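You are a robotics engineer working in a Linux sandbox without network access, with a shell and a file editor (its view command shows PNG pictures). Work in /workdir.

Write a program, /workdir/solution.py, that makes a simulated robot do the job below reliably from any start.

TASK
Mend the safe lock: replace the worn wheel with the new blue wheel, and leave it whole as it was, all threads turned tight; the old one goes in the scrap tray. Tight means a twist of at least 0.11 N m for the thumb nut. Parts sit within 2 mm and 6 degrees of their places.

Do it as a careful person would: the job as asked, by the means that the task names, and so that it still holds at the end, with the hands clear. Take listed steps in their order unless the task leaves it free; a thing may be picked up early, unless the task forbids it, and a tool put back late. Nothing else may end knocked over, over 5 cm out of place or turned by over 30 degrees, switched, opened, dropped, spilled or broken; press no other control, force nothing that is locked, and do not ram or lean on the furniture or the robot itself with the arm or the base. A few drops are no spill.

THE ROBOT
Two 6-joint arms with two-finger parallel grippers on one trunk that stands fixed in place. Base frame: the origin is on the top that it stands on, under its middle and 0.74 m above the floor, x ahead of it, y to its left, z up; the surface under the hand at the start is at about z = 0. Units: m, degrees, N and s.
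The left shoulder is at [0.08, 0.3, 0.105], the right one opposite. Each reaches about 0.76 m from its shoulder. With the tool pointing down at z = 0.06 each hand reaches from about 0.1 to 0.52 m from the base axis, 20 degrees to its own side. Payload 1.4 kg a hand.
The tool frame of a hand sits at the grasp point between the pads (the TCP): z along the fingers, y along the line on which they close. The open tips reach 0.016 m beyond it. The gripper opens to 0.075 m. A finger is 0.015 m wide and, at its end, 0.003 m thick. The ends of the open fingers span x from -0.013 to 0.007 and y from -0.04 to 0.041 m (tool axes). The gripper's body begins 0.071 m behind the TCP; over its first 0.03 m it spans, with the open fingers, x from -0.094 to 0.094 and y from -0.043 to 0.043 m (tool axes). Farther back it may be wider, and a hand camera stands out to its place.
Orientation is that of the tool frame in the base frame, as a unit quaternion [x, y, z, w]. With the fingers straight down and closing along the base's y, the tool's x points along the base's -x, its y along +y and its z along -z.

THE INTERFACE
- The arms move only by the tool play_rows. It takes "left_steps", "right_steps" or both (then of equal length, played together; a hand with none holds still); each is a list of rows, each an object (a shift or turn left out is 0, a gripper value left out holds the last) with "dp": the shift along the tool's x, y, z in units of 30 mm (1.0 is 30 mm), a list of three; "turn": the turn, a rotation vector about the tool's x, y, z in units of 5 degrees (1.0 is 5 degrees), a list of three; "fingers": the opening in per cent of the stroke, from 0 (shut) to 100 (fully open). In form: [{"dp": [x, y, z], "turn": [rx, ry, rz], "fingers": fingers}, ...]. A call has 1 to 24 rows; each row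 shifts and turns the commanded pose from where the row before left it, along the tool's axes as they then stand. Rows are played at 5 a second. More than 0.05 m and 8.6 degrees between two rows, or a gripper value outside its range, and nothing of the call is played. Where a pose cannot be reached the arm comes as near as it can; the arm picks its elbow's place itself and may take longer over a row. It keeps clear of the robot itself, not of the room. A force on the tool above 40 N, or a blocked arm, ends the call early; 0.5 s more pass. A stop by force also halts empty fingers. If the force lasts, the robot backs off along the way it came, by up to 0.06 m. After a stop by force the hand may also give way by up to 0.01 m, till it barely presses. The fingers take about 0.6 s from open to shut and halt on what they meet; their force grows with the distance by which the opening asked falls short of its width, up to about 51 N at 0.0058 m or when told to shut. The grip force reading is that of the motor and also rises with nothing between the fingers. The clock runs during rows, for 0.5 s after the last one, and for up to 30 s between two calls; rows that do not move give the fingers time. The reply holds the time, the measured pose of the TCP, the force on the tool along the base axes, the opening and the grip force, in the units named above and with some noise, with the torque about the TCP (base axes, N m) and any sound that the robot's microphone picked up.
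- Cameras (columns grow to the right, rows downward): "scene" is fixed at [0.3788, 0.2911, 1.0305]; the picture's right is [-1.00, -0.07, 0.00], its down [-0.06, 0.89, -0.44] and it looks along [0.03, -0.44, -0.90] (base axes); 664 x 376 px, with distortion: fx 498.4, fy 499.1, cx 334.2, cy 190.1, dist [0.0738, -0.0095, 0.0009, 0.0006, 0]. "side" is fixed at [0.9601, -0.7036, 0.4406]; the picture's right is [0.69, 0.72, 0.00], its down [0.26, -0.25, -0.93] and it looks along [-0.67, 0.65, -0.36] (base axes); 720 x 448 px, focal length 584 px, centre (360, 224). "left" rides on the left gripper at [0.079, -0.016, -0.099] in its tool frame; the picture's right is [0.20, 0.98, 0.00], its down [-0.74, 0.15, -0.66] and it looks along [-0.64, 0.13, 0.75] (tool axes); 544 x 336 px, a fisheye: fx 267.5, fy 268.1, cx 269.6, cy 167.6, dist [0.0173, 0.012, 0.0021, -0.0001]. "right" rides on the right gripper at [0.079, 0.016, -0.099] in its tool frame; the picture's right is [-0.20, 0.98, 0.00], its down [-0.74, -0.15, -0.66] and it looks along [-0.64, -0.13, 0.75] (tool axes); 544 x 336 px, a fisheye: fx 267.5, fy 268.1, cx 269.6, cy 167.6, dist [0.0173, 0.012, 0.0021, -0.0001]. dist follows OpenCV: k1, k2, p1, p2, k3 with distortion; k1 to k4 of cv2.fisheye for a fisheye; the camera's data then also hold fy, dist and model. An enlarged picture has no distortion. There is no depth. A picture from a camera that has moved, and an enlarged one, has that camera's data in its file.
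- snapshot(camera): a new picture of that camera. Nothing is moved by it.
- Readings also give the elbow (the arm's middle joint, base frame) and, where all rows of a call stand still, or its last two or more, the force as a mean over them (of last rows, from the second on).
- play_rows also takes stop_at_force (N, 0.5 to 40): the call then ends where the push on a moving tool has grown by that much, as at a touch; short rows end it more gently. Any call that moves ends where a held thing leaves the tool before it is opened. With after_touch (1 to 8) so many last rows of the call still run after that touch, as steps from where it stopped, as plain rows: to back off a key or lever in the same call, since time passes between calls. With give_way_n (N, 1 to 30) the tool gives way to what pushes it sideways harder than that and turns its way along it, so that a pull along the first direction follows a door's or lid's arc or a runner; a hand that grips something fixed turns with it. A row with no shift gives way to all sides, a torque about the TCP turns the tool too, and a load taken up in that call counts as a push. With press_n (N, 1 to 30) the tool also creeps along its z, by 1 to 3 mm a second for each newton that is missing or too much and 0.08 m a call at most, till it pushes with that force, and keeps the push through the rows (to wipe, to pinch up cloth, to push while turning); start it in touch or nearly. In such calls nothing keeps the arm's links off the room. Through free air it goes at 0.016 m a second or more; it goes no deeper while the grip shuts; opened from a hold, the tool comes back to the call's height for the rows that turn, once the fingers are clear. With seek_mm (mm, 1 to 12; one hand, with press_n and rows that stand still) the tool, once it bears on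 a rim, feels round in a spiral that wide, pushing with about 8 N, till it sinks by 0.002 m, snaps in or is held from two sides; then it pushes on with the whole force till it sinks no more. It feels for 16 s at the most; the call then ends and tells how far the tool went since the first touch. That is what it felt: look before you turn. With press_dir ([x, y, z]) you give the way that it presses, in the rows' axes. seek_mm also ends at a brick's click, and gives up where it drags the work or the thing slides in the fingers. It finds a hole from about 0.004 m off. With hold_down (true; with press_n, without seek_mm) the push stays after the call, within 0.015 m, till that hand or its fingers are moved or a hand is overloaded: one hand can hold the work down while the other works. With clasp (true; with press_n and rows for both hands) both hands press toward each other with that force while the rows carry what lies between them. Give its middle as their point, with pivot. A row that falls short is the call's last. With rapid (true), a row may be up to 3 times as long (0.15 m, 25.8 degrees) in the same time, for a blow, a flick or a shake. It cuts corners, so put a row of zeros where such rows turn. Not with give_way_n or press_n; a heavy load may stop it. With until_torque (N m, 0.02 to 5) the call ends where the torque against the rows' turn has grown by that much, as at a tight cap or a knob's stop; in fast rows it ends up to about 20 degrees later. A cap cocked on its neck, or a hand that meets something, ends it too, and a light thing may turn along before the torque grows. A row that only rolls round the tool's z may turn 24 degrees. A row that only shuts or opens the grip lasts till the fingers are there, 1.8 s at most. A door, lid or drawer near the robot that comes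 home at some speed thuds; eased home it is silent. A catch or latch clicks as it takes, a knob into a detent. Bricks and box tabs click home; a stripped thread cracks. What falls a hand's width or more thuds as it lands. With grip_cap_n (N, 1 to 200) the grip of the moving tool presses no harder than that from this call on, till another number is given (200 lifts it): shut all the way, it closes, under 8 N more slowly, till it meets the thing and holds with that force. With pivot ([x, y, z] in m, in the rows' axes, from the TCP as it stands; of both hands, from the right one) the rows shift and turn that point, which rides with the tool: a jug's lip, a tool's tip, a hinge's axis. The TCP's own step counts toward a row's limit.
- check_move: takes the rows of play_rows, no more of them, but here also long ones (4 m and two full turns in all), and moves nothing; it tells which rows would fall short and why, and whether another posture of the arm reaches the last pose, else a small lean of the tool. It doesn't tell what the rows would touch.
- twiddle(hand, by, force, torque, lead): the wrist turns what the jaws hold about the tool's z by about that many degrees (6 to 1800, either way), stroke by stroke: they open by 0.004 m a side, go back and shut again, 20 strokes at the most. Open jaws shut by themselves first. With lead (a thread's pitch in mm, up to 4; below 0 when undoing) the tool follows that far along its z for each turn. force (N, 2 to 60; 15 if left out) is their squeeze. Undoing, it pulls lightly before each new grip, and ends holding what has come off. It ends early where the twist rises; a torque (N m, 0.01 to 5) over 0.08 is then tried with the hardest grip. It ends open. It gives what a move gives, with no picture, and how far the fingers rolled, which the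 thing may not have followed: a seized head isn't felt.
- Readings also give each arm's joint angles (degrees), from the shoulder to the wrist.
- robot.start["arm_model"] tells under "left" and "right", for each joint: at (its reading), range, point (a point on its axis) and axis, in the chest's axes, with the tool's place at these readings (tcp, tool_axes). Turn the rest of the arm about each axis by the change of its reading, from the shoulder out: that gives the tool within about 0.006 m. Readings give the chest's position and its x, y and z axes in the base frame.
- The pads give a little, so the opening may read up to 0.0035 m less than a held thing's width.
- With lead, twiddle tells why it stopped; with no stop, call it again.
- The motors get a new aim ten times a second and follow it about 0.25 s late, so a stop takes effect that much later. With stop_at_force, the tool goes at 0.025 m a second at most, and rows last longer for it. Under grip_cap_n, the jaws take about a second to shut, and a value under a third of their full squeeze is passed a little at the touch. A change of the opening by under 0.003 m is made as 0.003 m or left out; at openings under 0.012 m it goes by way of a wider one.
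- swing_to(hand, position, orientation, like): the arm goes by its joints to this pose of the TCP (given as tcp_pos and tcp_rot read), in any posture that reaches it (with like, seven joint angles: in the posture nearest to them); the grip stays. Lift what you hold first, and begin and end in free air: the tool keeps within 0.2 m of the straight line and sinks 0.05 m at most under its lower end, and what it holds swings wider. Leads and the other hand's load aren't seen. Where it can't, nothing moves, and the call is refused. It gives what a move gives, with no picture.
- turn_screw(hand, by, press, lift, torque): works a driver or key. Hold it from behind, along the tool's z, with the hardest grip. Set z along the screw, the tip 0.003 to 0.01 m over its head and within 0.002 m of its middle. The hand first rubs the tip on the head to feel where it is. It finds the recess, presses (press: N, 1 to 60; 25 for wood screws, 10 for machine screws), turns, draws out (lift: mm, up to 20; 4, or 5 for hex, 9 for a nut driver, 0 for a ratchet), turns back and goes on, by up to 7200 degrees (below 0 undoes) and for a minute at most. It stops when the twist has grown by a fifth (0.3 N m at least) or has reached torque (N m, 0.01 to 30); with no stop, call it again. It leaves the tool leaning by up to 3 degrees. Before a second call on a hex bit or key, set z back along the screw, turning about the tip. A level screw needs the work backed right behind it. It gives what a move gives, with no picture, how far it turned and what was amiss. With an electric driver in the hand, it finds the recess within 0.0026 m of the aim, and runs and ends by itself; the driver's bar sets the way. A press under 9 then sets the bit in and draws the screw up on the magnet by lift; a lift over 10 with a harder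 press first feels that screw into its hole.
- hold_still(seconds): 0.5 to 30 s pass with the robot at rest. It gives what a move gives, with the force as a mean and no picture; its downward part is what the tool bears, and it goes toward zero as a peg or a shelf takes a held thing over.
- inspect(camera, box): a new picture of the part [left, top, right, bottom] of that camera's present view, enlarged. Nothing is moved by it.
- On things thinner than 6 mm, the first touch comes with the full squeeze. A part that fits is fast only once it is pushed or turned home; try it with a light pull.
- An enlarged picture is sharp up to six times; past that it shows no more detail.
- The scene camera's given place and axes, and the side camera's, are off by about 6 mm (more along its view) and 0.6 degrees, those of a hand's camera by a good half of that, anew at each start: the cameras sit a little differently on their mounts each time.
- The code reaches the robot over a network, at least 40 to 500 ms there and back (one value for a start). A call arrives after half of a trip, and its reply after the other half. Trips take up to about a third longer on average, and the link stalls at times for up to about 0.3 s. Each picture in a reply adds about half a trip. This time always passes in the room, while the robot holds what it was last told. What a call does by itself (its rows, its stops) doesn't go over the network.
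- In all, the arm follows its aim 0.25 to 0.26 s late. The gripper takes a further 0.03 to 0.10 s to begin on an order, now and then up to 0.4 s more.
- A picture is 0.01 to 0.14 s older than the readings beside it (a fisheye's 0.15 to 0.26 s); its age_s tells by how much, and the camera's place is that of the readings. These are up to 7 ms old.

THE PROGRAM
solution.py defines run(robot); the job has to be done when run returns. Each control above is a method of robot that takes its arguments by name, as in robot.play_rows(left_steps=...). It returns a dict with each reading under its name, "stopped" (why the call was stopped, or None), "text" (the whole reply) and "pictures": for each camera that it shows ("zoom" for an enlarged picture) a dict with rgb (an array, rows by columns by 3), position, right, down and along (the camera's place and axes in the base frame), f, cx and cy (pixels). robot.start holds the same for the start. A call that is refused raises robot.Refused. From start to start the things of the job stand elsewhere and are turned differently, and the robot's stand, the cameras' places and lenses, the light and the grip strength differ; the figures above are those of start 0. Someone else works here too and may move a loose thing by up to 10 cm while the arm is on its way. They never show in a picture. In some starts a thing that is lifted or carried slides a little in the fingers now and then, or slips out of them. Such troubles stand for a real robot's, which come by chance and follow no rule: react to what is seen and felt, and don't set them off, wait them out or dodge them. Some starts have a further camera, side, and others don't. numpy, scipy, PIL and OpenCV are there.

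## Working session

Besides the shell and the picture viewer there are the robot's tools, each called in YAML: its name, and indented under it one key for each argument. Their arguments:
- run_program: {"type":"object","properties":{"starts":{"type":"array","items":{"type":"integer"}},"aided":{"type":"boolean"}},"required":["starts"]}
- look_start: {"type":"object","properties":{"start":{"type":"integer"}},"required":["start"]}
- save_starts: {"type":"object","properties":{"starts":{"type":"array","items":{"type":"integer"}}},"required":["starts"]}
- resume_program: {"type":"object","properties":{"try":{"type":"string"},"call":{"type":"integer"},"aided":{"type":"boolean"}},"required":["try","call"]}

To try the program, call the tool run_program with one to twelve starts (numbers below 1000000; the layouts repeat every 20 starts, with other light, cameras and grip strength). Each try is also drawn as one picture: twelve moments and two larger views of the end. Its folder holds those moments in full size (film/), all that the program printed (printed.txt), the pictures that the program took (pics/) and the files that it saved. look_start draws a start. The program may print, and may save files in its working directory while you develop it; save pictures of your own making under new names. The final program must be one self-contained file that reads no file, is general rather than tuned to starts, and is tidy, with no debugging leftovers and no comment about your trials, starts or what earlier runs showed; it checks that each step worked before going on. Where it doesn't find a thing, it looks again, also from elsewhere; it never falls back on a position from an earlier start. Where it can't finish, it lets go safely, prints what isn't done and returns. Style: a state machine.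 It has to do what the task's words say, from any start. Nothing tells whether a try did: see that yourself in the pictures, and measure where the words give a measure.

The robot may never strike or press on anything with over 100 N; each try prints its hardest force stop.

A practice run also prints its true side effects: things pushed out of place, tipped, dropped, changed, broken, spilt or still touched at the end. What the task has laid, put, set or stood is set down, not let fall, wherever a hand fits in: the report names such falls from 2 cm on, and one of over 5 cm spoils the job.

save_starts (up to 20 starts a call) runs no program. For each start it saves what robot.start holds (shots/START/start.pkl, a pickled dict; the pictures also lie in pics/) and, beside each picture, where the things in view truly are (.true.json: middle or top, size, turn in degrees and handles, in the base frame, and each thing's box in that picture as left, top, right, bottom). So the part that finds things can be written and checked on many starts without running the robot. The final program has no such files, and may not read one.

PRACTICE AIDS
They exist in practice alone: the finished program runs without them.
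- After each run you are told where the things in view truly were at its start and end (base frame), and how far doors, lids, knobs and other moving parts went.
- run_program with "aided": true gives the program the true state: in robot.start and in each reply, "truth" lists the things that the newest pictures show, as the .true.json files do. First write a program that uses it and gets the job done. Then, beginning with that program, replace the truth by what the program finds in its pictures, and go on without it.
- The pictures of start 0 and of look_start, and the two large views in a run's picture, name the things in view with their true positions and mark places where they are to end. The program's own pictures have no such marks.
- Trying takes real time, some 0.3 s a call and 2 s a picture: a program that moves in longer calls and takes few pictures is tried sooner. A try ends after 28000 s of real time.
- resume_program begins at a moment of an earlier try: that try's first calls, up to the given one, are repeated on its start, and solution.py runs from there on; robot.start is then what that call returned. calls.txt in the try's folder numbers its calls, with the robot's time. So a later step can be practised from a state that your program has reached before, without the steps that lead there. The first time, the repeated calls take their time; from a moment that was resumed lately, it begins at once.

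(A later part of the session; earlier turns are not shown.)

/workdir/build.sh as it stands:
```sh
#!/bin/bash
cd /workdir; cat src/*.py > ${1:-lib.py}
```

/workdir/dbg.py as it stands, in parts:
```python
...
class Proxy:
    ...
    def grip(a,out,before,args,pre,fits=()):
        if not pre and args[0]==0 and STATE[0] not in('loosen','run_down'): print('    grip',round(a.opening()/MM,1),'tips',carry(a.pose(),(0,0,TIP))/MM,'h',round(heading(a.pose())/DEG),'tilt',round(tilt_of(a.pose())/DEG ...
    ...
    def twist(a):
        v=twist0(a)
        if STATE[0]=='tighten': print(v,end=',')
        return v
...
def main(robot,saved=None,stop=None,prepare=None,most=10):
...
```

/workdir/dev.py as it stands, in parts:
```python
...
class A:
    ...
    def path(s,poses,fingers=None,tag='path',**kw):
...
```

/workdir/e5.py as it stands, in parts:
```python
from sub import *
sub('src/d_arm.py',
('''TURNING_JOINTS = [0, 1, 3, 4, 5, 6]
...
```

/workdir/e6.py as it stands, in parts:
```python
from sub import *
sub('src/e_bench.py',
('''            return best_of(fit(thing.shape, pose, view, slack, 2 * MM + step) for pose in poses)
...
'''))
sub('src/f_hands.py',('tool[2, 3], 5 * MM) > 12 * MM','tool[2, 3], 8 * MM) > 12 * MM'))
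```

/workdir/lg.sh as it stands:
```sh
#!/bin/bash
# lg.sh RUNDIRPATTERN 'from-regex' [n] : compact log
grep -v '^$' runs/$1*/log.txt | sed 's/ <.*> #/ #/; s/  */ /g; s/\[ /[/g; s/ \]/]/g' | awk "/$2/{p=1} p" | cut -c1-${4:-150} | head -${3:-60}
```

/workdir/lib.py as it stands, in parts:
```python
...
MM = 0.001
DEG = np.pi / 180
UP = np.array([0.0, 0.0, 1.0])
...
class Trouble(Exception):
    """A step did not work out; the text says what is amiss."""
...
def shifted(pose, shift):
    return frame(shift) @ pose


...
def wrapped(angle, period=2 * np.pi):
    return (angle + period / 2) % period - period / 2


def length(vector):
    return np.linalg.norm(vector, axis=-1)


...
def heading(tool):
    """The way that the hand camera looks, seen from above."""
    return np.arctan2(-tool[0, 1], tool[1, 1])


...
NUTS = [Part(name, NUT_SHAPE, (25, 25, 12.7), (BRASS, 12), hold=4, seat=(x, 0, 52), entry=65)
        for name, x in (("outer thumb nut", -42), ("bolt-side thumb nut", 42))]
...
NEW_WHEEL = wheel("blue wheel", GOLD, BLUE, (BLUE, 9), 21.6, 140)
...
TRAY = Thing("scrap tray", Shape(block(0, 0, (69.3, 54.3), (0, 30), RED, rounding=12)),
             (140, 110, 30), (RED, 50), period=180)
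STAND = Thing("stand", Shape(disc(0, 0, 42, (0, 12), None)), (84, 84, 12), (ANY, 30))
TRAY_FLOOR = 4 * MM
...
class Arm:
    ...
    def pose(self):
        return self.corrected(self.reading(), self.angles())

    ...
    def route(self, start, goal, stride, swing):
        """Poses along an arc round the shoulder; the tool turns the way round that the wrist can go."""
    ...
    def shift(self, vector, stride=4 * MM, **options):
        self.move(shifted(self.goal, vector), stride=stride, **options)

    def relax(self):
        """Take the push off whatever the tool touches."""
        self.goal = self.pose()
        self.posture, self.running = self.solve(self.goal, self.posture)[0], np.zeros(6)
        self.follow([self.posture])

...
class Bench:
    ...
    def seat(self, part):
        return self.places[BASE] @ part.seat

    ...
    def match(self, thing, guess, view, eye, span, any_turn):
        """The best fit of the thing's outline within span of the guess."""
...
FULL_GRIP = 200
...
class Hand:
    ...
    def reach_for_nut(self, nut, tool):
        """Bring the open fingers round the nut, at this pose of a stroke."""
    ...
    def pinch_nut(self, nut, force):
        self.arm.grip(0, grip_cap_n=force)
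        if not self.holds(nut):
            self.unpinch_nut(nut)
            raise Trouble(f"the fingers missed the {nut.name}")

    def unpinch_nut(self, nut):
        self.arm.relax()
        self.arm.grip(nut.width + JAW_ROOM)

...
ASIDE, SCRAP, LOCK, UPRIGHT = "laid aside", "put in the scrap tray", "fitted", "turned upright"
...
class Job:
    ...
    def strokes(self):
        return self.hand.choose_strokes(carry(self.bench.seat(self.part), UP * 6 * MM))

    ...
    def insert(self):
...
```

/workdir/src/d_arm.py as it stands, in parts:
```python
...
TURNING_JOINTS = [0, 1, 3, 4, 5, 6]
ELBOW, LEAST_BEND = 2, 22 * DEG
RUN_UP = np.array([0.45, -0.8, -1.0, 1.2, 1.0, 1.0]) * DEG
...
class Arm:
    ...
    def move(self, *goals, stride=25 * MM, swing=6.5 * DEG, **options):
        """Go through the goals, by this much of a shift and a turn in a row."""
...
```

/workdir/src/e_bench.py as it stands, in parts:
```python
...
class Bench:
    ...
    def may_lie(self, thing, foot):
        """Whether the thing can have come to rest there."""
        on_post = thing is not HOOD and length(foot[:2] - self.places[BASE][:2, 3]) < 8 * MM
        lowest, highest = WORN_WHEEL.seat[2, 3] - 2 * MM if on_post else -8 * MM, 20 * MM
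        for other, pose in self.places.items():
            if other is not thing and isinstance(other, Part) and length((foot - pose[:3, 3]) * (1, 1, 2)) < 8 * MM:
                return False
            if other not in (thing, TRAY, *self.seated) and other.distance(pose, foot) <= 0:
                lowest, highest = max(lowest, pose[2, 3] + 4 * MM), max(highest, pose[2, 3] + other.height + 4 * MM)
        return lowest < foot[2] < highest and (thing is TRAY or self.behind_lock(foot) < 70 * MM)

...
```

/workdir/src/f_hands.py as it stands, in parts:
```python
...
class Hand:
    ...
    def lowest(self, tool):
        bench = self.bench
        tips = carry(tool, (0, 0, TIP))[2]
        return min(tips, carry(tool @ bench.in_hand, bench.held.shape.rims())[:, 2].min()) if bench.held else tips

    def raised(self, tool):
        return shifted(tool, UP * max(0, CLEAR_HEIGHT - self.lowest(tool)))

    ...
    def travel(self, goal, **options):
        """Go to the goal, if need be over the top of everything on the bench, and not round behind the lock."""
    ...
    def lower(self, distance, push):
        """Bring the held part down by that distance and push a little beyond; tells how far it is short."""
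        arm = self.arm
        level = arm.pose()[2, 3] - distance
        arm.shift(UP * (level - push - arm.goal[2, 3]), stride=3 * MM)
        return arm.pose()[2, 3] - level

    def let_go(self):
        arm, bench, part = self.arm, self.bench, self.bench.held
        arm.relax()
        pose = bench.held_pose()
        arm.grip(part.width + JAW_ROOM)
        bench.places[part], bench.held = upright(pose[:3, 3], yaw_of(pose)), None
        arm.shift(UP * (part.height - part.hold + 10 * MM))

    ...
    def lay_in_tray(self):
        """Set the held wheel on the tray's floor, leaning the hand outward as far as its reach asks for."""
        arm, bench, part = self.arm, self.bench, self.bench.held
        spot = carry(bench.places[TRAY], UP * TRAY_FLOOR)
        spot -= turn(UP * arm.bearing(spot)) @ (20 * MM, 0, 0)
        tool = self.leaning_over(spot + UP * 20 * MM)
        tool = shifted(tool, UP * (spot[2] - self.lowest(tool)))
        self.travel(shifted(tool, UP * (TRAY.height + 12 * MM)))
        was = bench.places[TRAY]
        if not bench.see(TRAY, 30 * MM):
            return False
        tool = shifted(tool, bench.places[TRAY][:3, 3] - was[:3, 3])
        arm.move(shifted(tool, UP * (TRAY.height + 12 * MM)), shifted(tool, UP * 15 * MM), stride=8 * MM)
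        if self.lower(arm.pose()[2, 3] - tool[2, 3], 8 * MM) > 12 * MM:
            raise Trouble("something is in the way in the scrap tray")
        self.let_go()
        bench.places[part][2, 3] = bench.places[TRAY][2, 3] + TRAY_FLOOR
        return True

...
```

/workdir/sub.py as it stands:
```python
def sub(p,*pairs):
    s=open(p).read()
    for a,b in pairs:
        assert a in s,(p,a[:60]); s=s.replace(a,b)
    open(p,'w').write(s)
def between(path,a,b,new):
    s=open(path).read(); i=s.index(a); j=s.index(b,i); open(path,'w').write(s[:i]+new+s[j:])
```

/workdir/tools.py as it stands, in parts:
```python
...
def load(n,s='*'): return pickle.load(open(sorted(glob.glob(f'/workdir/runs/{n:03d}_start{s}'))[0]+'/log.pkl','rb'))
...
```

resume_program:
  try: "035_start66"
  call: 415
  aided: true

```text
start 66: the program ran to its end; ended at 669 s after 53 calls; force stops 0; side effects: sl blue is still touched; picture: runs/039_start66/film.png
truly, at the start (base frame, m): blue wheel middle [0.1, -0.05, 0.016], turned 0.0 degrees; lock hood middle [0.32, 0.0, 0.03], turned 0.0 degrees; thumb nut middle [0.278, 0.0, 0.058], turned 0.0 degrees; thumb nut middle [0.362, 0.0, 0.058], turned 0.0 degrees; scrap top [0.62, -0.03, 0.004], turned 0.0 degrees; leaflet middle [0.433, 0.202, 0.133], turned 14.0 degrees; scrap tray middle [0.62, -0.03, 0.015], turned 0.0 degrees
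truly, at the end (base frame, m): green wheel middle [0.32, 0.0, 0.014], turned 0.0 degrees; wheel spacer middle [0.32, 0.0, 0.019], turned 0.0 degrees; blue wheel middle [0.1, -0.051, 0.081], turned 0.0 degrees; wheel spacer middle [0.191, -0.083, 0.002], turned 0.0 degrees; red wheel middle [0.278, -0.156, 0.004], turned 0.0 degrees; drive cam middle [0.187, -0.029, 0.004], turned -30.0 degrees; lock hood middle [0.413, -0.128, 0.022], turned 0.0 degrees; thumb nut middle [0.277, -0.085, 0.007], turned -108.0 degrees; thumb nut middle [0.316, -0.11, 0.007], turned 84.0 degrees; worn wheel middle [0.602, -0.045, 0.008], turned -8.0 degrees; scrap top [0.62, -0.033, 0.004], turned 1.0 degrees; leaflet middle [0.433, 0.202, 0.133], turned 14.0 degrees
TROUBLE: the worn wheel is not seen in the tray (call 441)
TROUBLE: the fingers cannot get at the worn wheel (call 444)
END t 667.8 calls 467
```

```bash
cd /workdir && ./lg.sh 039_start66 'approach' 40 170
```

```text
[approach worn wheel] t=598 call=416 cpu=0
 see worn whee Arm True 0.97/168 n-0.5 [370.7 46.8 10.6] y6.8 t0 d [1. 1. -0.5] #420
[pick worn wheel] t=603 call=420 cpu=2
 see worn whee Arm True 0.90/156 n-0.5 [370.3 45.8 8.9] y6.3 t0 d [-0.3 -0.9 -1.6] #424
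 grip 44.1 tips [369.9 45.5 13.9] h 42 tilt 20 F [-1.4, -0.2, -1.0]
 held 0.91/138 n0.0 [-2.2 -0.2 -0.4 1. -0.5 -0.2] #430
[scrap worn wheel] t=618 call=430 cpu=4
 see scrap tra Arm True 0.88/136x6 [608.5 -27.7 -6.9] y-0.5 t0 d [-0.6 -1.4 -8.2] #434
 lower [12.3 8.] short 7.0 at [591.5 -36.7 9.] F [3.2, 1.2, 4.9]
 see worn whee Arm False 0.16/27 [590.8 -37. -2.9] #441
TROUBLE: the worn wheel is not seen in the tray (call 441)
[recover worn wheel] t=634 call=441 cpu=4
[approach worn wheel] t=636 call=444 cpu=4
TROUBLE: the fingers cannot get at the worn wheel (call 444)
[recover worn wheel] t=636 call=444 cpu=8
[find_part worn wheel] t=642 call=447 cpu=8
 see worn whee Arm True 0.97/168 n-9.0 [594. -40.2 8.] y-8.5 t0 d [0.3 -0.3 0.2] #450
worn wheel: put in the scrap tray
[approach blue wheel] t=643 call=450 cpu=9
 see blue whee Arm True 0.96/167 n0.0 [85.5 -43. 13.5] y0.5 t0 d [-1.3 4.1 1.5] #455
[pick blue wheel] t=651 call=455 cpu=10
 see blue whee Arm True 0.97/169 n0.0 [85.9 -42.2 13.8] y0.5 t0 d [0.4 0.8 0.3] #459
 grip 44.9 tips [85.5 -42.8 15.3] h 0 tilt 0 F [0.9, 0.9, -0.5]
 held 0.92/142 n-0.0 [0.4 -0.1 0.1 -0.1 -0.2 0.] #467
[insert blue wheel] t=668 call=467 cpu=12
END t 667.8 calls 467
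<green [320. 0. 14.] y0.0 t0> <wheel [320. 0. 19.] y0.0 t0> <blue w [100. -51. 81.] y0.0 t0> <wheel [191. -83. 2.] y0.0 t0> <red wh [278. -156. 4.] y0.0 t0> <drive [187. 
```

```bash
cd /workdir && cat > e7.py <<'EOF'
from sub import *
sub('src/f_hands.py',
('''        if self.lower(arm.pose()[2, 3] - tool[2, 3], 8 * MM) > 12 * MM:
            raise Trouble("something is in the way in the scrap tray")
        self.let_go()
        bench.places[part][2, 3] = bench.places[TRAY][2, 3] + TRAY_FLOOR
''','''        landed = any(self.lower(8 * MM, 3 * MM) > 4 * MM for _ in range(6))
        floor = self.lowest(arm.pose())
        if not landed or floor > bench.places[TRAY][2, 3] + TRAY.height - 8 * MM:
            raise Trouble("the floor of the scrap tray is not felt where it should be")
        self.let_go()
        bench.places[part][2, 3] = floor
'''))
EOF
python3 e7.py && ./build.sh && python3 -c "import lib" && cat > solution.py <<'EOF'
import sys; sys.path.insert(0,'/workdir')
import dbg
def run(robot):
    dbg.main(robot)
EOF
```

```text
(no output)
```

run_program:
  starts: [86,80,55,14,96,18,106,19]
  aided: true

```text
start 86: the program ran to its end; ended at 1470 s after 888 calls; force stops 0; side effects: none; picture: runs/040_start86/film.png
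truly, at the start (base frame, m): blue wheel middle [0.1, -0.05, 0.016], turned 0.0 degrees; lock hood middle [0.32, 0.0, 0.03], turned 0.0 degrees; thumb nut middle [0.278, 0.0, 0.058], turned 0.0 degrees; thumb nut middle [0.362, 0.0, 0.058], turned 0.0 degrees; scrap top [0.62, -0.03, 0.004], turned 0.0 degrees; leaflet middle [0.432, 0.203, 0.133], turned 14.0 degrees; scrap tray middle [0.62, -0.03, 0.015], turned 0.0 degrees
truly, at the end (base frame, m): blue wheel middle [0.32, 0.0, 0.025], turned 0.0 degrees; lock hood middle [0.321, 0.0, 0.03], turned 0.0 degrees; thumb nut middle [0.278, 0.0, 0.058], turned 64.0 degrees; thumb nut middle [0.362, 0.0, 0.058], turned 53.0 degrees; worn wheel middle [0.609, -0.033, 0.008], turned 26.0 degrees; scrap top [0.62, -0.03, 0.004], turned 0.0 degrees; leaflet middle [0.432, 0.203, 0.133], turned 14.0 degrees
TROUBLE: the arm ended 64 mm from its aim: it could not follow (call 398)
TROUBLE: the outer thumb nut lay elsewhere than expected (call 605)
END t 1469.7 calls 887

start 80: the program ran to its end; ended at 1778 s after 974 calls; force stops 0; side effects: none; picture: runs/040_start80/film.png
truly, at the start (base frame, m): blue wheel middle [0.15, -0.1, 0.016], turned 0.0 degrees; lock hood middle [0.37, -0.05, 0.03], turned 0.0 degrees; thumb nut middle [0.328, -0.05, 0.058], turned 0.0 degrees; thumb nut middle [0.412, -0.05, 0.058], turned 0.0 degrees; scrap top [0.67, -0.08, 0.004], turned 0.0 degrees; leaflet middle [0.374, 0.134, 0.133], turned -8.0 degrees; scrap tray middle [0.67, -0.08, 0.015], turned 0.0 degrees
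truly, at the end (base frame, m): blue wheel middle [0.37, -0.05, 0.025], turned 0.0 degrees; lock hood middle [0.37, -0.05, 0.03], turned 0.0 degrees; thumb nut middle [0.328, -0.05, 0.058], turned 64.0 degrees; thumb nut middle [0.412, -0.05, 0.058], turned 47.0 degrees; worn wheel middle [0.656, -0.087, 0.008], turned 23.0 degrees; scrap top [0.67, -0.08, 0.004], turned 0.0 degrees; leaflet middle [0.374, 0.134, 0.133], turned -8.0 degrees
TROUBLE: the arm ended 16 mm from its aim: stopped in row 6 (right hand): the held thing left the tool; the commanded pose is now 
TROUBLE: the worn wheel lay elsewhere than expected (call 416)
TROUBLE: the arm ended 29 mm from its aim: stopped in row 8 (right hand): the held thing left the tool; the commanded pose is now 
TROUBLE: the drive cam lay elsewhere than expected (call 570)
TROUBLE: the outer thumb nut lay elsewhere than expected (call 656)
END t 1777.0 calls 973

start 55: the program ran to its end; ended at 1440 s after 882 calls; force stops 0; side effects: none; picture: runs/040_start55/film.png
truly, at the start (base frame, m): blue wheel middle [0.53, 0.389, 0.016], turned -135.0 degrees; lock hood middle [0.41, 0.198, 0.03], turned -135.0 degrees; thumb nut middle [0.44, 0.228, 0.058], turned -135.0 degrees; thumb nut middle [0.38, 0.168, 0.058], turned -135.0 degrees; scrap top [0.177, 0.007, 0.004], turned -135.0 degrees; relocker box middle [0.311, -0.41, 0.035], turned -135.0 degrees; leaflet middle [0.626, 0.041, 0.133], turned -155.0 degrees; scrap tray middle [0.177, 0.007, 0.015], turned -135.0 degrees
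truly, at the end (base frame, m): blue wheel middle [0.41, 0.198, 0.025], turned -136.0 degrees; lock hood middle [0.41, 0.199, 0.03], turned -135.0 degrees; thumb nut middle [0.44, 0.228, 0.058], turned -68.0 degrees; thumb nut middle [0.38, 0.168, 0.058], turned -80.0 degrees; worn wheel middle [0.168, 0.03, 0.008], turned 113.0 degrees; scrap top [0.177, 0.007, 0.004], turned -135.0 degrees; relocker box middle [0.311, -0.41, 0.035], turned -135.0 degrees; scrap tray middle [0.177, 0.007, 0.015], turned -135.0 degrees; leaflet middle [0.626, 0.041, 0.133], turned -155.0 degrees
END t 1439.6 calls 881

start 14: the program ran to its end; ended at 1578 s after 899 calls; force stops 0; side effects: none; picture: runs/040_start14/film.png
truly, at the start (base frame, m): blue wheel middle [0.25, 0.3, 0.016], turned -90.0 degrees; lock hood middle [0.3, 0.08, 0.03], turned -90.0 degrees; thumb nut middle [0.3, 0.122, 0.058], turned -90.0 degrees; thumb nut middle [0.3, 0.038, 0.058], turned -90.0 degrees; scrap top [0.27, -0.22, 0.004], turned -90.0 degrees; scrap tray middle [0.27, -0.22, 0.015], turned -90.0 degrees; leaflet middle [0.504, 0.192, 0.133], turned -76.0 degrees; relocker box middle [0.66, -0.42, 0.035], turned -90.0 degrees; dial ring box middle [0.66, 0.56, 0.055], turned -89.0 degrees
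truly, at the end (base frame, m): blue wheel middle [0.3, 0.08, 0.025], turned -89.0 degrees; lock hood middle [0.3, 0.08, 0.03], turned -90.0 degrees; thumb nut middle [0.3, 0.122, 0.058], turned -25.0 degrees; thumb nut middle [0.3, 0.038, 0.058], turned -38.0 degrees; worn wheel middle [0.268, -0.204, 0.008], turned -68.0 degrees; scrap top [0.27, -0.22, 0.004], turned -90.0 degrees; scrap tray middle [0.27, -0.22, 0.015], turned -90.0 degrees; leaflet middle [0.504, 0.192, 0.133], turned -76.0 degrees; relocker box middle [0.66, -0.42, 0.035], turned -90.0 degrees
END t 1577.6 calls 898

start 96: the program ran to its end; ended at 1486 s after 836 calls; force stops 0; side effects: none; picture: runs/040_start96/film.png
truly, at the start (base frame, m): blue wheel middle [0.53, 0.389, 0.016], turned -135.0 degrees; lock hood middle [0.41, 0.198, 0.03], turned -135.0 degrees; thumb nut middle [0.44, 0.228, 0.058], turned -135.0 degrees; thumb nut middle [0.38, 0.168, 0.058], turned -135.0 degrees; scrap top [0.177, 0.007, 0.004], turned -135.0 degrees; relocker box middle [0.311, -0.41, 0.035], turned -135.0 degrees; leaflet middle [0.593, 0.109, 0.133], turned -143.0 degrees; scrap tray middle [0.177, 0.007, 0.015], turned -135.0 degrees
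truly, at the end (base frame, m): blue wheel middle [0.41, 0.198, 0.025], turned -135.0 degrees; lock hood middle [0.41, 0.199, 0.03], turned -135.0 degrees; thumb nut middle [0.44, 0.228, 0.058], turned -32.0 degrees; thumb nut middle [0.38, 0.168, 0.058], turned -42.0 degrees; worn wheel middle [0.167, 0.028, 0.008], turned 111.0 degrees; scrap top [0.177, 0.007, 0.004], turned -135.0 degrees; relocker box middle [0.311, -0.41, 0.035], turned -135.0 degrees; scrap tray middle [0.177, 0.007, 0.015], turned -135.0 degrees; leaflet middle [0.593, 0.109, 0.133], turned -143.0 degrees
END t 1484.9 calls 835

start 18: the program ran to its end; ended at 1475 s after 868 calls; force stops 0; side effects: none; picture: runs/040_start18/film.png
truly, at the start (base frame, m): blue wheel middle [0.25, 0.3, 0.016], turned -90.0 degrees; lock hood middle [0.3, 0.08, 0.03], turned -90.0 degrees; thumb nut middle [0.3, 0.122, 0.058], turned -90.0 degrees; thumb nut middle [0.3, 0.038, 0.058], turned -90.0 degrees; scrap top [0.27, -0.22, 0.004], turned -90.0 degrees; scrap tray middle [0.27, -0.22, 0.015], turned -90.0 degrees; leaflet middle [0.557, 0.072, 0.133], turned -85.0 degrees; relocker box middle [0.66, -0.42, 0.035], turned -90.0 degrees; dial ring box middle [0.66, 0.56, 0.055], turned -89.0 degrees
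truly, at the end (base frame, m): blue wheel middle [0.3, 0.08, 0.025], turned -90.0 degrees; lock hood middle [0.3, 0.081, 0.03], turned -90.0 degrees; thumb nut middle [0.3, 0.122, 0.058], turned -28.0 degrees; thumb nut middle [0.3, 0.038, 0.058], turned -41.0 degrees; worn wheel middle [0.26, -0.203, 0.008], turned -68.0 degrees; scrap top [0.27, -0.22, 0.004], turned -90.0 degrees; scrap tray middle [0.27, -0.22, 0.015], turned -90.0 degrees; relocker box middle [0.66, -0.42, 0.035], turned -90.0 degrees; leaflet middle [0.557, 0.072, 0.133], turned -85.0 degrees
END t 1474.3 calls 867

start 106: the program ran to its end; ended at 1324 s after 885 calls; force stops 0; side effects: none; picture: runs/040_start106/film.png
truly, at the start (base frame, m): blue wheel middle [0.1, -0.05, 0.016], turned 0.0 degrees; lock hood middle [0.32, 0.0, 0.03], turned 0.0 degrees; thumb nut middle [0.278, 0.0, 0.058], turned 0.0 degrees; thumb nut middle [0.362, 0.0, 0.058], turned 0.0 degrees; scrap top [0.62, -0.03, 0.004], turned 0.0 degrees; leaflet middle [0.433, 0.202, 0.133], turned 14.0 degrees; scrap tray middle [0.62, -0.03, 0.015], turned 0.0 degrees
truly, at the end (base frame, m): blue wheel middle [0.32, 0.0, 0.025], turned 0.0 degrees; lock hood middle [0.32, 0.0, 0.03], turned 0.0 degrees; thumb nut middle [0.278, 0.0, 0.058], turned 63.0 degrees; thumb nut middle [0.362, 0.0, 0.058], turned 54.0 degrees; worn wheel middle [0.607, -0.047, 0.008], turned 24.0 degrees; scrap top [0.62, -0.032, 0.004], turned 1.0 degrees; leaflet middle [0.433, 0.202, 0.133], turned 14.0 degrees
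TROUBLE: the scrap tray is not where it was (call 407)
END t 1323.4 calls 884

start 19: the program ran to its end; ended at 1271 s after 824 calls; force stops 0; side effects: none; picture: runs/040_start19/film.png
truly, at the start (base frame, m): blue wheel middle [0.25, 0.3, 0.016], turned -90.0 degrees; lock hood middle [0.3, 0.08, 0.03], turned -90.0 degrees; thumb nut middle [0.3, 0.122, 0.058], turned -90.0 degrees; thumb nut middle [0.3, 0.038, 0.058], turned -90.0 degrees; scrap top [0.27, -0.22, 0.004], turned -90.0 degrees; scrap tray middle [0.27, -0.22, 0.015], turned -90.0 degrees; relocker box middle [0.66, -0.42, 0.035], turned -90.0 degrees; leaflet middle [0.584, 0.025, 0.133], turned -94.0 degrees; dial ring box middle [0.66, 0.56, 0.055], turned -89.0 degrees
truly, at the end (base frame, m): blue wheel middle [0.3, 0.08, 0.025], turned -89.0 degrees; lock hood middle [0.3, 0.08, 0.03], turned -90.0 degrees; thumb nut middle [0.3, 0.122, 0.058], turned -26.0 degrees; thumb nut middle [0.3, 0.038, 0.058], turned -44.0 degrees; worn wheel middle [0.264, -0.201, 0.008], turned -68.0 degrees; scrap top [0.27, -0.22, 0.004], turned -90.0 degrees; scrap tray middle [0.27, -0.22, 0.015], turned -90.0 degrees; relocker box middle [0.66, -0.42, 0.035], turned -90.0 degrees; leaflet middle [0.584, 0.025, 0.133], turned -94.0 degrees
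END t 1270.8 calls 823
```

```bash
cd /workdir; python3 st.py 040; grep -H '^   !\|UNSETTLED' runs/040*/log.txt | sed 's/runs.040_//; s/.log.txt//; s/  */ /g' | cut -c1-200 | head -30; ./lg.sh 040_start86 'scrap worn' 14 200;  ./lg.sh 040_start106 'scrap worn' 22 170
```

```text
040_start106 high -2-1 1 0 1 0 1 0 1 1 1 0 | pecks 1 1 1 1 2 1 2 | tight 0.31 0.34 | low held:0.59/42 1
040_start14 high  0 0 1 0 1 1 0 1 1 1 2 1 | pecks 1 1 1 1 1 1 1 | tight 0.32 0.30 | low held:0.71/109 held:0.58/60 2
040_start18 high  1 0 1 1 1 1 1 1 0 1 1 1 | pecks 1 1 2 1 1 1 1 | tight 0.25 0.28 | low held:0.70/71 1
040_start19 high  1 1 1 0 1 0 0 1 2 1 0 0 | pecks 2 1 1 1 1 1 1 | tight 0.35 0.30 | low 0
040_start55 high  1 1 1 1 1 1 1 0 1-1 0 0 | pecks 1 1 1 1 1 1 1 | tight 0.33 0.24 | low 0
040_start80 high  1 1 2 1 0 0 1 0 2 2 1 0 1 1 | pecks 1 1 1 1 1 2 2 | tight 0.27 0.27 | low held:0.69/49 held:0.59/43 held:0.69/70 3
040_start86 high  1 0 1 1 2-1 1 2 0 0 0 1 | pecks 1 1 1 1 1 1 1 | tight 0.31 0.26 | low held:0.60/43 held:0.68/69 2
040_start96 high  1 1 1 0 0 0 0 1 1 1 1 1 | pecks 1 1 1 2 1 1 2 | tight 0.33 0.30 | low held:0.69/71 1
start19: UNSETTLED 146 q [ 34.4 -6.6 134.1 51.3 89.8 85. ] droop [ 0.3 -0.8 0.1 0.2 -0. 0.4]
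start86: UNSETTLED 328 q [ 48.7 7.3 119.6 51.6 86.7 49.3] droop [ 0.2 -0.8 1. -0.7 -0.2 0.7]
start86: ! 398 {'right hand out of reach, approached as far as the arm can': "row 10 (row 10: the arm can't take that pose from this posture; short by 0.01 m and 1.0 degrees)"}
[scrap worn wheel] t=635 call=396 cpu=19
 ! 398 {'right hand out of reach, approached as far as the arm can': "row 10 (row 10: the arm can't take that pose from this posture; short by 0.01 m and 1.0 degrees)"}
TROUBLE: the arm ended 64 mm from its aim: it could not follow (call 398)
[recover worn wheel] t=640 call=398 cpu=20
[scrap worn wheel] t=642 call=400 cpu=20
 see scrap tra Arm True 0.76/113x6 [623.9 -26.7 2.1] y0.2 t0 d [9.6 1.1 2.1] #404
 lower [8. 3.] short -2.1 at [610.2 -30.1 21.9] F [-3.6, -1.7, -1.0]
 lower [8. 3.] short -0.3 at [610.8 -29.9 13.6] F [2.8, 1.7, 3.8]
 lower [8. 3.] short 3.1 at [607.9 -31.5 8.5] F [5.1, 2.4, 2.8]
 lower [8. 3.] short 10.3 at [608.5 -30.9 10.9] F [5.2, 3.5, 3.6]
 see worn whee Arm True 0.94/164 n0.0 [610.9 -28.3 6.8] y25.8 t0 d [4.3 2.2 7.8] #414
worn wheel: put in the scrap tray
[approach blue wheel] t=661 call=414 cpu=20
 see blue whee Arm True 0.97/168 n0.0 [94.5 -48.1 13.3] y0.2 t0 d [-0.6 0.7 1.3] #423
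[scrap worn wheel] t=581 call=400 cpu=20
 see scrap tra Arm False 0.29/40x6 [630.1 -37.1 0.] #404
 see scrap tra Arm True 0.83/128x6 [638.3 -40.6 3.8] y-0.3 t0 d [6.4 3.4 11.7] #407
TROUBLE: the scrap tray is not where it was (call 407)
[recover worn wheel] t=589 call=407 cpu=22
[scrap worn wheel] t=592 call=409 cpu=22
 see scrap tra Arm True 0.85/120x6 [637.5 -42.4 4.1] y-0.4 t0 d [-0.8 -1.9 0.3] #411
 lower [8. 3.] short -7.1 at [617.4 -56.4 18.] F [5.3, 2.6, 0.6]
 lower [8. 3.] short 6.8 at [616.7 -56.7 16.9] F [3.4, 2.0, 5.7]
 see worn whee Arm True 0.96/167 n0.0 [622.9 -57.8 7.7] y23.4 t0 d [6.2 -0.7 2.6] #419
worn wheel: put in the scrap tray
[approach blue wheel] t=604 call=419 cpu=23
 see blue whee Arm True 0.96/167 n0.0 [107.8 -55.7 13.1] y0.2 t0 d [-0.8 4. 1.1] #424
[pick blue wheel] t=611 call=424 cpu=23
 see blue whee Arm True 0.98/170 n0.0 [108.3 -55.5 13.1] y0.2 t0 d [0.6 0.2 0.] #429
 grip 44.8 tips [109.8 -55.7 14.1] h 0 tilt 0 F [0.1, 0.8, 0.1]
 held 0.87/136 n-0.0 [0.3 -0. -0.5 -0.4 0.3 0.] #437
[insert blue wheel] t=627 call=437 cpu=24
 lock 0.87/291 [-0.3 0.4 -0.2 -0.1 -0. 0.] held-seat [1.3 -0.1 38.1 0.1 -0.5 0.2] #442
 held 0.84/131 n0.0 [-0. 0. 0.1 -0.3 -0. -0.] #443
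 lower drift [0. 0. 0.] [5.3 7.] short -7.3 at [328.4 -9.2 40.7] F [0.2, 1.1, -0.6]
 lower [19.1 4.] short -0.6 at [328.5 -8.4 21.] F [2.5, 1.7, 4.6]
```

```bash
cd /workdir && rm -f v/m.png; python3 -c "
import cv2,glob,numpy as np
a=cv2.imread(glob.glob('runs/040_start106/bad_404*')[0]); b=[cv2.imread(f) for f in sorted(glob.glob('runs/040_start106/bad_*held*')+glob.glob('runs/040_start14/bad_*held*'))][:2]
cv2.imwrite('v/m.png',np.hstack([cv2.resize(x,(420,420)) for x in [a]+b]))"; grep -B3 'held 0.5' runs/040_start{106,14,80}/log.txt | sed 's/ <.*> #/ #/; s/  */ /g; s/runs.040_//' | grep '\[[a-z]\|held 0.5' | cut -c1-130
```

```text
start106/log.txt-[pick spacer] t=660 call=462 cpu=26
start106/log.txt: held 0.59/42x11 [-3.1 -1. 3.3 -0.2 5.1 0. ] #473
start14/log.txt-[pick drive cam] t=902 call=544 cpu=31
start14/log.txt: held 0.58/60x11 n-0.5 [ 0.7 0. -0.5 0.1 -1.2 0.5] #557
start80/log.txt-[pick spacer] t=846 call=481 cpu=26
start80/log.txt: held 0.59/43x11 [ 0.2 -0.1 0.3 0.1 -0. -0. ] #491
```

View /workdir/v/m.png

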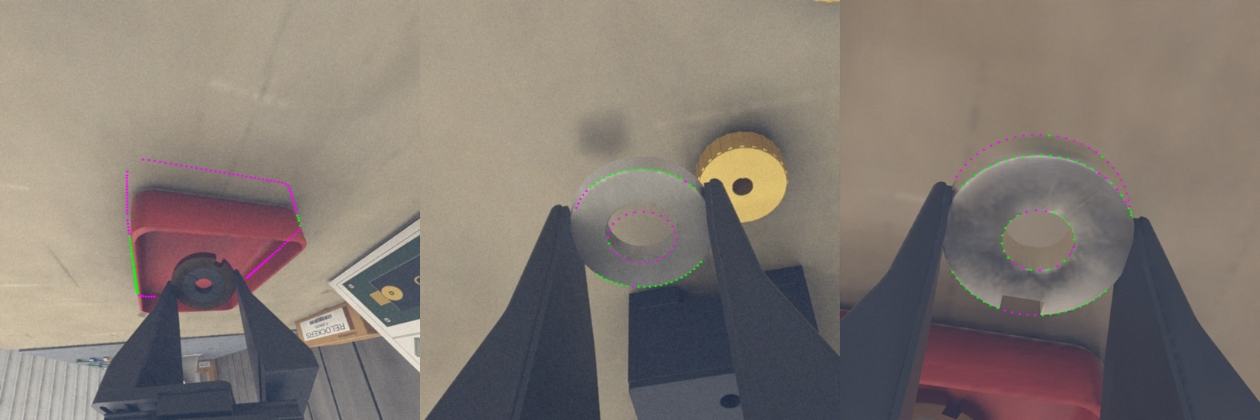

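```bash
cd /workdir && cat > e8.py <<'EOF'
from sub import *
sub('src/d_arm.py',('2, 22 * DEG','2, 28 * DEG'))
sub('src/f_hands.py',
('''        self.travel(shifted(tool, UP * (TRAY.height + 12 * MM)))
        was''','''        self.travel(self.raised(tool))
        was'''),
('''        arm.move(shifted(tool, UP * (TRAY.height + 12 * MM)), shifted(tool, UP * 15 * MM), stride=8 * MM)''',
 '''        arm.move(self.raised(tool), shifted(tool, UP * 15 * MM), stride=8 * MM)'''))
sub('src/e_bench.py',
('''                lowest, highest = max(lowest, pose[2, 3] + 4 * MM), max(highest, pose[2, 3] + other.height + 4 * MM)
''','''                lowest = lowest if thing is NEW_WHEEL and other is STAND else max(lowest, pose[2, 3] + 4 * MM)
                highest = max(highest, pose[2, 3] + other.height + 4 * MM)
'''))
EOF
python3 e8.py && ./build.sh; cat > inner.py <<'EOF'
"""true poses of the inner parts in the last picture that shows them"""
import dbg,sys,glob,pickle
from dbg import *
for d in sorted(sum((glob.glob(f'runs/{p}*') for p in sys.argv[1:]),[])):
    last={}; L=None
    for c in sorted(int(f.split('/')[-1][:-4]) for f in glob.glob(d+'/vw/*.pkl')):
        for t in pickle.load(open(f'{d}/vw/{c}.pkl','rb'))['truth']:
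            if 'centre' not in t: continue
            if L is None and t['name']=='lock hood': L=np.array(t['centre']),t['yaw']
            k=t['name']
            if k=='wheel spacer': k+='U' if abs(t['centre'][2]-.019)>.001 else 'L'
            last[k]=t
    print(d[5:],*[f"{k[:3]+k[12:]}:{np.hypot(*(np.array(t['centre'])-L[0])[:2])*1e3:.0f}/{t['centre'][2]*1e3:.0f}/{wrapped(t['yaw']-L[1],360):.0f}" for k,t in sorted(last.items()) if k[:3] in('gre','whe','blu','red','dri','loc')])
EOF
python3 inner.py 035 040; grep -l 'start.pkl' t*.py | xargs grep -l 'orient_lock\|spot_lock'
```

```text
035_start11 blu:0/25/1 dri:0/44/0 gre:0/14/0 loc:0/30/0 red:0/37/0 wheL:1/19/0 wheU:0/31/1
035_start12 blu:0/25/0 dri:0/44/0 gre:0/14/0 loc:0/30/0 red:0/37/0 wheL:0/19/0 wheU:0/31/0
035_start13 blu:0/25/-1 dri:0/44/0 gre:0/14/0 loc:1/30/0 red:0/37/0 wheL:0/19/0 wheU:0/31/-1
035_start60 blu:0/25/0 dri:0/44/0 gre:0/14/0 loc:0/30/0 red:0/37/0 wheL:0/19/0 wheU:0/31/0
035_start66 blu:226/16/0 dri:136/4/-30 gre:0/14/0 loc:158/22/0 red:162/4/0 wheL:0/19/0 wheU:153/2/0
035_start76 blu:0/25/0 dri:1/44/0 gre:0/14/0 loc:1/30/0 red:0/37/0 wheL:0/19/0 wheU:1/31/0
040_start106 blu:0/25/0 dri:0/44/0 gre:0/14/0 loc:0/30/0 red:0/37/0 wheL:0/19/0 wheU:0/31/0
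040_start14 blu:0/25/1 dri:0/44/0 gre:0/14/0 loc:0/30/0 red:0/37/0 wheL:0/19/0 wheU:0/31/1
040_start18 blu:0/25/0 dri:0/44/0 gre:0/14/0 loc:1/30/0 red:0/37/0 wheL:1/19/0 wheU:1/31/0
040_start19 blu:0/25/1 dri:0/44/1 gre:0/14/0 loc:0/30/0 red:0/37/0 wheL:1/19/0 wheU:0/31/2
040_start55 blu:0/25/-1 dri:1/44/0 gre:0/14/0 loc:1/30/0 red:0/37/0 wheL:0/19/0 wheU:0/31/0
040_start80 blu:0/25/0 dri:0/44/0 gre:0/14/0 loc:0/30/0 red:0/37/0 wheL:0/19/1 wheU:0/31/0
040_start86 blu:0/25/0 dri:0/44/0 gre:0/14/0 loc:1/30/0 red:0/37/0 wheL:0/19/0 wheU:1/31/-1
040_start96 blu:0/25/0 dri:1/44/0 gre:0/14/0 loc:1/30/0 red:0/36/0 wheL:0/19/0 wheU:1/31/0
```

```bash
cd /workdir && ls runs/040_start55/st | sort -n | tail -3; tail -9 runs/040_start55/log.txt | cut -c1-250; cat > solution.py <<'EOF'
import sys,glob; sys.path.insert(0,'/workdir')
import dbg
from dbg import *
def prepare(job,R):
    arm,hand,bench=job.arm,job.hand,job.bench
    for nut in NUTS[::-1]:
        job.steps=[(nut,LOCK)]; stroke=job.strokes()
        hand.reach_for_nut(nut,stroke[0]); hand.pinch_nut(nut,FULL_GRIP); h0=heading(arm.pose()); out=[]
        for tool in arm.route(stroke[0],stroke[-1],1.0,2*DEG)[:14]:
            arm.move(tool,swing=2*DEG); t=arm.twist(); R.snapshot(camera='left')
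            y=[x['yaw'] for x in R.truth if x['name']=='thumb nut' and length(np.array(x['centre'][:2])-bench.seat(nut)[:2,3])<.02]
            out.append(f'{(heading(arm.pose())-h0)/DEG:.0f}:{t:.2f}:{y}')
        print('PROBE',nut.name,*out); hand.unpinch_nut(nut); arm.shift(UP*16*MM)
    job.steps=[]
    return job.withdraw
def run(robot):
    last=max(glob.glob('/workdir/runs/040_start55/st/*.pkl'),key=lambda f:int(f.split('/')[-1][:-4]))
    dbg.main(robot,saved=last,prepare=prepare,most=2)
EOF
```

```text
866.pkl
875.pkl
878.pkl

[check_nut bolt-side thumb nut] t=1431 call=875 cpu=44
    lock 0.95/483  [ 1.8  1.5 -1.  -0.   0.3  0.3] #877
    see bolt-side Arm True 0.96/131x8  [387.  171.7  51.5] y-134.9 t0 d [ 0.2  0.1 -0.5] <thumb  [440. 228.  58.] y-68.0 t0> <thumb  [380. 168.  58.] y-80.0 t0> #878
bolt-side thumb nut: fitted
[withdraw ] t=1433 call=878 cpu=45
The lock is mended.
END t 1439.6 calls 881
<blue w [410. 198.  25.] y-136.0 t0> <lock h [410. 199.  30.] y-135.0 t0> <thumb  [440. 228.  58.] y-68.0 t0> <thumb  [380. 168.  58.] y-80.0 t0> <worn w [168.  30.   8.] y113.0 t0> <scrap  [177.   7.  15.] y-135.0 t0>
```

resume_program:
  try: "040_start55"
  call: 878
  aided: true

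```text
start 55: the program ran to its end; ended at 1504 s after 85 calls; force stops 0; side effects: none; picture: runs/041_start55/film.png
truly, at the start (base frame, m): blue wheel middle [0.53, 0.389, 0.016], turned -135.0 degrees; lock hood middle [0.41, 0.198, 0.03], turned -135.0 degrees; thumb nut middle [0.44, 0.228, 0.058], turned -135.0 degrees; thumb nut middle [0.38, 0.168, 0.058], turned -135.0 degrees; scrap top [0.177, 0.007, 0.004], turned -135.0 degrees; relocker box middle [0.311, -0.41, 0.035], turned -135.0 degrees; leaflet middle [0.626, 0.041, 0.133], turned -155.0 degrees; scrap tray middle [0.177, 0.007, 0.015], turned -135.0 degrees
truly, at the end (base frame, m): blue wheel middle [0.41, 0.198, 0.025], turned -136.0 degrees; lock hood middle [0.41, 0.199, 0.03], turned -135.0 degrees; thumb nut middle [0.44, 0.228, 0.058], turned -80.0 degrees; thumb nut middle [0.38, 0.168, 0.058], turned -90.0 degrees; worn wheel middle [0.168, 0.03, 0.008], turned 113.0 degrees; scrap top [0.177, 0.007, 0.004], turned -135.0 degrees; relocker box middle [0.311, -0.41, 0.035], turned -135.0 degrees; scrap tray middle [0.177, 0.007, 0.015], turned -135.0 degrees; leaflet middle [0.626, 0.041, 0.133], turned -155.0 degrees
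END t 1504.0 calls 962
```

```bash
cd /workdir && grep PROBE runs/041*/log.txt | sed 's/\.0\]/]/g'; grep -A1 '\[tighten' runs/040_start55/log.txt | cut -c1-50; grep 'turned with' runs/040_start55/log.txt | cut -c1-400
```

```text
PROBE bolt-side thumb nut -0:0.22:[-80] -2:0.36:[-81] -4:0.23:[-82] -6:0.05:[-82] -8:0.19:[-82] -11:0.15:[-82] -12:0.23:[-82] -14:0.25:[-82] -15:0.24:[-82] -17:0.37:[-84] -19:0.31:[-85] -21:0.40:[-87] -23:0.39:[-88] -24:0.44:[-90]
PROBE outer thumb nut -1:0.13:[-69] -3:0.16:[-71] -4:0.17:[-72] -6:0.18:[-73] -8:0.24:[-75] -10:0.25:[-77] -13:0.17:[-77] -15:0.22:[-77] -17:0.13:[-77] -19:0.11:[-77] -20:0.16:[-77] -22:0.20:[-78] -24:0.33:[-79] -25:0.28:[-80]
[tighten outer thumb nut] t=1170 call=729 cpu=38
    lock 0.97/540  [-0.3  0.  -0.3  0.  -0.1  0. ]
--
[tighten bolt-side thumb nut] t=1419 call=866 cpu=
    grip 23.8 tips [386.9 172.2  57.4] h 69 tilt 0
0.15,0.19,0.26,0.37,0.37,0.37 outer thumb nut: turned with 0.33 N m
0.14,0.1,0.25,0.29,0.29,0.29 bolt-side thumb nut: turned with 0.24 N m
```

```bash
cd /workdir; cat > solution.py <<'EOF'
import sys,glob; sys.path.insert(0,'/workdir')
import dbg
from dbg import *
def prepare(job,R):
    arm,hand,bench=job.arm,job.hand,job.bench
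    def yaw(nut):
        R.snapshot(camera='left')
        return [x['yaw'] for x in R.truth if x['name']=='thumb nut' and length(np.array(x['centre'][:2])-bench.seat(nut)[:2,3])<.02]
    for nut in NUTS:
        job.steps=[(nut,LOCK)]; stroke=job.strokes()
        hand.reach_for_nut(nut,stroke[12]); hand.pinch_nut(nut,FULL_GRIP); arm.move(*stroke[11:3:-1],swing=4*DEG); arm.relax(); arm.grip(39*MM); print('PROBE loosened',yaw(nut))
        for cap in 5,10,10,15,20,25,25,30,35,40,200,200:
            hand.reach_for_nut(nut,stroke[6]); arm.grip(0,grip_cap_n=cap); g=arm.reply['left_grip_force']; tw=[]
            try:
                for tool in stroke[7:17]: arm.move(tool,swing=3*DEG); tw.append(arm.reply['left_moment'][2])
            except Trouble as t: tw.append(-1)
            arm.relax(); arm.grip(39*MM)
            print('PROBE',cap,g,yaw(nut),*[int(t*100) for t in tw])
        arm.shift(UP*16*MM)
    job.steps=[]
    return job.withdraw
def run(robot):
    dbg.main(robot,saved='/workdir/runs/040_start55/st/878.pkl',prepare=prepare,most=2)
EOF
```

```text
(no output)
```

resume_program:
  try: "040_start55"
  call: 878
  aided: true

```text
start 55: the program ran to its end; ended at 2024 s after 440 calls; force stops 0; side effects: none; picture: runs/042_start55/film.png
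truly, at the start (base frame, m): blue wheel middle [0.53, 0.389, 0.016], turned -135.0 degrees; lock hood middle [0.41, 0.198, 0.03], turned -135.0 degrees; thumb nut middle [0.44, 0.228, 0.058], turned -135.0 degrees; thumb nut middle [0.38, 0.168, 0.058], turned -135.0 degrees; scrap top [0.177, 0.007, 0.004], turned -135.0 degrees; relocker box middle [0.311, -0.41, 0.035], turned -135.0 degrees; leaflet middle [0.626, 0.041, 0.133], turned -155.0 degrees; scrap tray middle [0.177, 0.007, 0.015], turned -135.0 degrees
truly, at the end (base frame, m): lock hood middle [0.41, 0.199, 0.03], turned -135.0 degrees; thumb nut middle [0.44, 0.228, 0.058], turned -107.0 degrees; thumb nut middle [0.38, 0.168, 0.058], turned -109.0 degrees; worn wheel middle [0.168, 0.03, 0.008], turned 113.0 degrees; scrap top [0.177, 0.007, 0.004], turned -135.0 degrees; relocker box middle [0.311, -0.41, 0.035], turned -135.0 degrees; scrap tray middle [0.177, 0.007, 0.015], turned -135.0 degrees; leaflet middle [0.626, 0.041, 0.133], turned -155.0 degrees
END t 2023.3 calls 1317
```

```bash
cd /workdir && grep 'PROBE\|^   !' runs/042*/log.txt | sed 's/\.0\]/]/g' | cut -c1-150
```

```text
PROBE loosened [-8]
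PROBE 5 7.6 [-67] 5 7 4 3 3 9 8 8 6 8
PROBE 10 12.2 [-71] 10 2 4 17 16 15 11 6 14 8
PROBE 10 12.2 [-72] 10 8 4 6 16 13 7 5 15 10
PROBE 15 17.1 [-76] 11 14 11 5 14 14 15 8 15 20
PROBE 20 16.6 [-77] 18 21 11 10 20 21 16 6 12 19
PROBE 25 21.3 [-79] 7 26 18 11 19 24 20 11 5 27
PROBE 25 21.5 [-80] 11 31 25 10 13 23 17 14 6 22
PROBE 30 26.0 [-82] 9 21 28 20 8 24 26 19 6 15
PROBE 35 32.3 [-88] 8 17 37 27 20 15 34 31 17 11
PROBE 40 34.7 [-89] 21 10 26 30 24 7 35 35 18 8
PROBE 200 59.5 [-105] 32 18 31 49 59 55 34 16 37 56
PROBE 200 59.0 [-107] 30 57 45 20 27 57 42 19 30 57
PROBE loosened [-20]
PROBE 5 6.4 [-69] 4 4 3 5 5 12 11 5 9 5
PROBE 10 12.2 [-72] 8 2 14 13 5 3 18 13 12 7
PROBE 10 12.6 [-73] 10 5 9 13 10 3 12 5 9 5
PROBE 15 14.1 [-74] 13 8 14 12 14 3 10 15 8 2
PROBE 20 16.6 [-78] 11 9 10 20 15 13 3 14 15 13
PROBE 25 21.6 [-82] 19 14 12 17 23 21 12 12 22 20
PROBE 25 21.3 [-83] 33 23 14 9 26 23 12 9 27 16
PROBE 30 25.8 [-84] 27 28 11 12 24 23 19 8 21 23
PROBE 35 33.5 [-89] 36 36 26 13 25 34 28 14 16 34
PROBE 40 35.1 [-90] 15 27 33 21 14 33 36 17 13 27
PROBE 200 59.6 [-106] 23 42 45 56 55 25 13 52 49 34
PROBE 200 58.9 [-109] 47 32 17 40 50 33 17 35 65 45
```

```bash
cd /workdir; python3 - <<'EOF'
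import glob,re
for f in sorted(glob.glob('runs/040*/log.txt')+glob.glob('runs/035_start1*/log.txt')):
    L=open(f).read().split('\n'); out=[]; st=''
    for i,l in enumerate(L):
        if l.startswith('['): st=l
        if st.startswith('[run_down') and re.match(r'-?0\.\d\d ',l): out.append('rd '+' '.join(str(int(float(x)*100)) for x in l.split()[-3:] if re.match(r'-?0\.',x)))
        if 'turned with' in l: out.append('tw '+' '.join(str(int(float(x)*100)) for x in l.split(' ')[0].split(',')[:-2]))
        if st.startswith('[check_nut') and l.startswith('    see'): out.append('y '+' '.join(re.findall(r'58\.\] y(-?\d+)',l))+' |')
    print(f[9:18],*out)
EOF
```

```text
start11/l rd -2 1 9 tw 26 21 28 38 y -30 | rd 2 2 1 tw 12 20 22 26 41 y -30 -40 |
start12/l rd 5 0 3 tw 24 24 26 33 y -31 | rd 2 7 8 tw 30 22 27 38 y -31 -43 |
start13/l rd 4 5 10 tw 17 30 26 28 y -19 | rd 4 1 11 tw 19 19 25 24 36 y -19 -34 |
start106/ rd 7 4 9 tw 19 22 26 37 y 63 | rd 0 2 3 tw 20 19 37 28 y 63 54 |
start14/l rd 6 0 0 tw 14 18 30 34 y -25 | rd 1 5 1 tw 22 28 30 34 y -25 -38 |
start18/l rd 7 7 9 tw 16 21 28 32 y -28 | rd 1 4 0 tw 16 16 27 31 y -28 -41 |
start19/l rd 2 6 7 tw 22 39 30 32 y -26 | rd 4 3 3 tw 18 22 28 34 y -26 -44 |
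start55/l rd  tw 15 19 26 37 y -68 | rd 6 3 8 tw 14 10 25 28 y -68 -80 |
start80/l rd 2 7 10 tw 27 28 26 15 17 25 31 y 64 | rd 5 8 5 tw 21 26 28 32 y 64 47 |
start86/l rd  tw 14 20 23 36 y 64 | rd  tw 18 23 28 30 y 64 53 |
start96/l rd 3 7 3 tw 24 31 36 37 y -32 | rd 2 10 3 tw 23 24 25 33 y -32 -42 |
```

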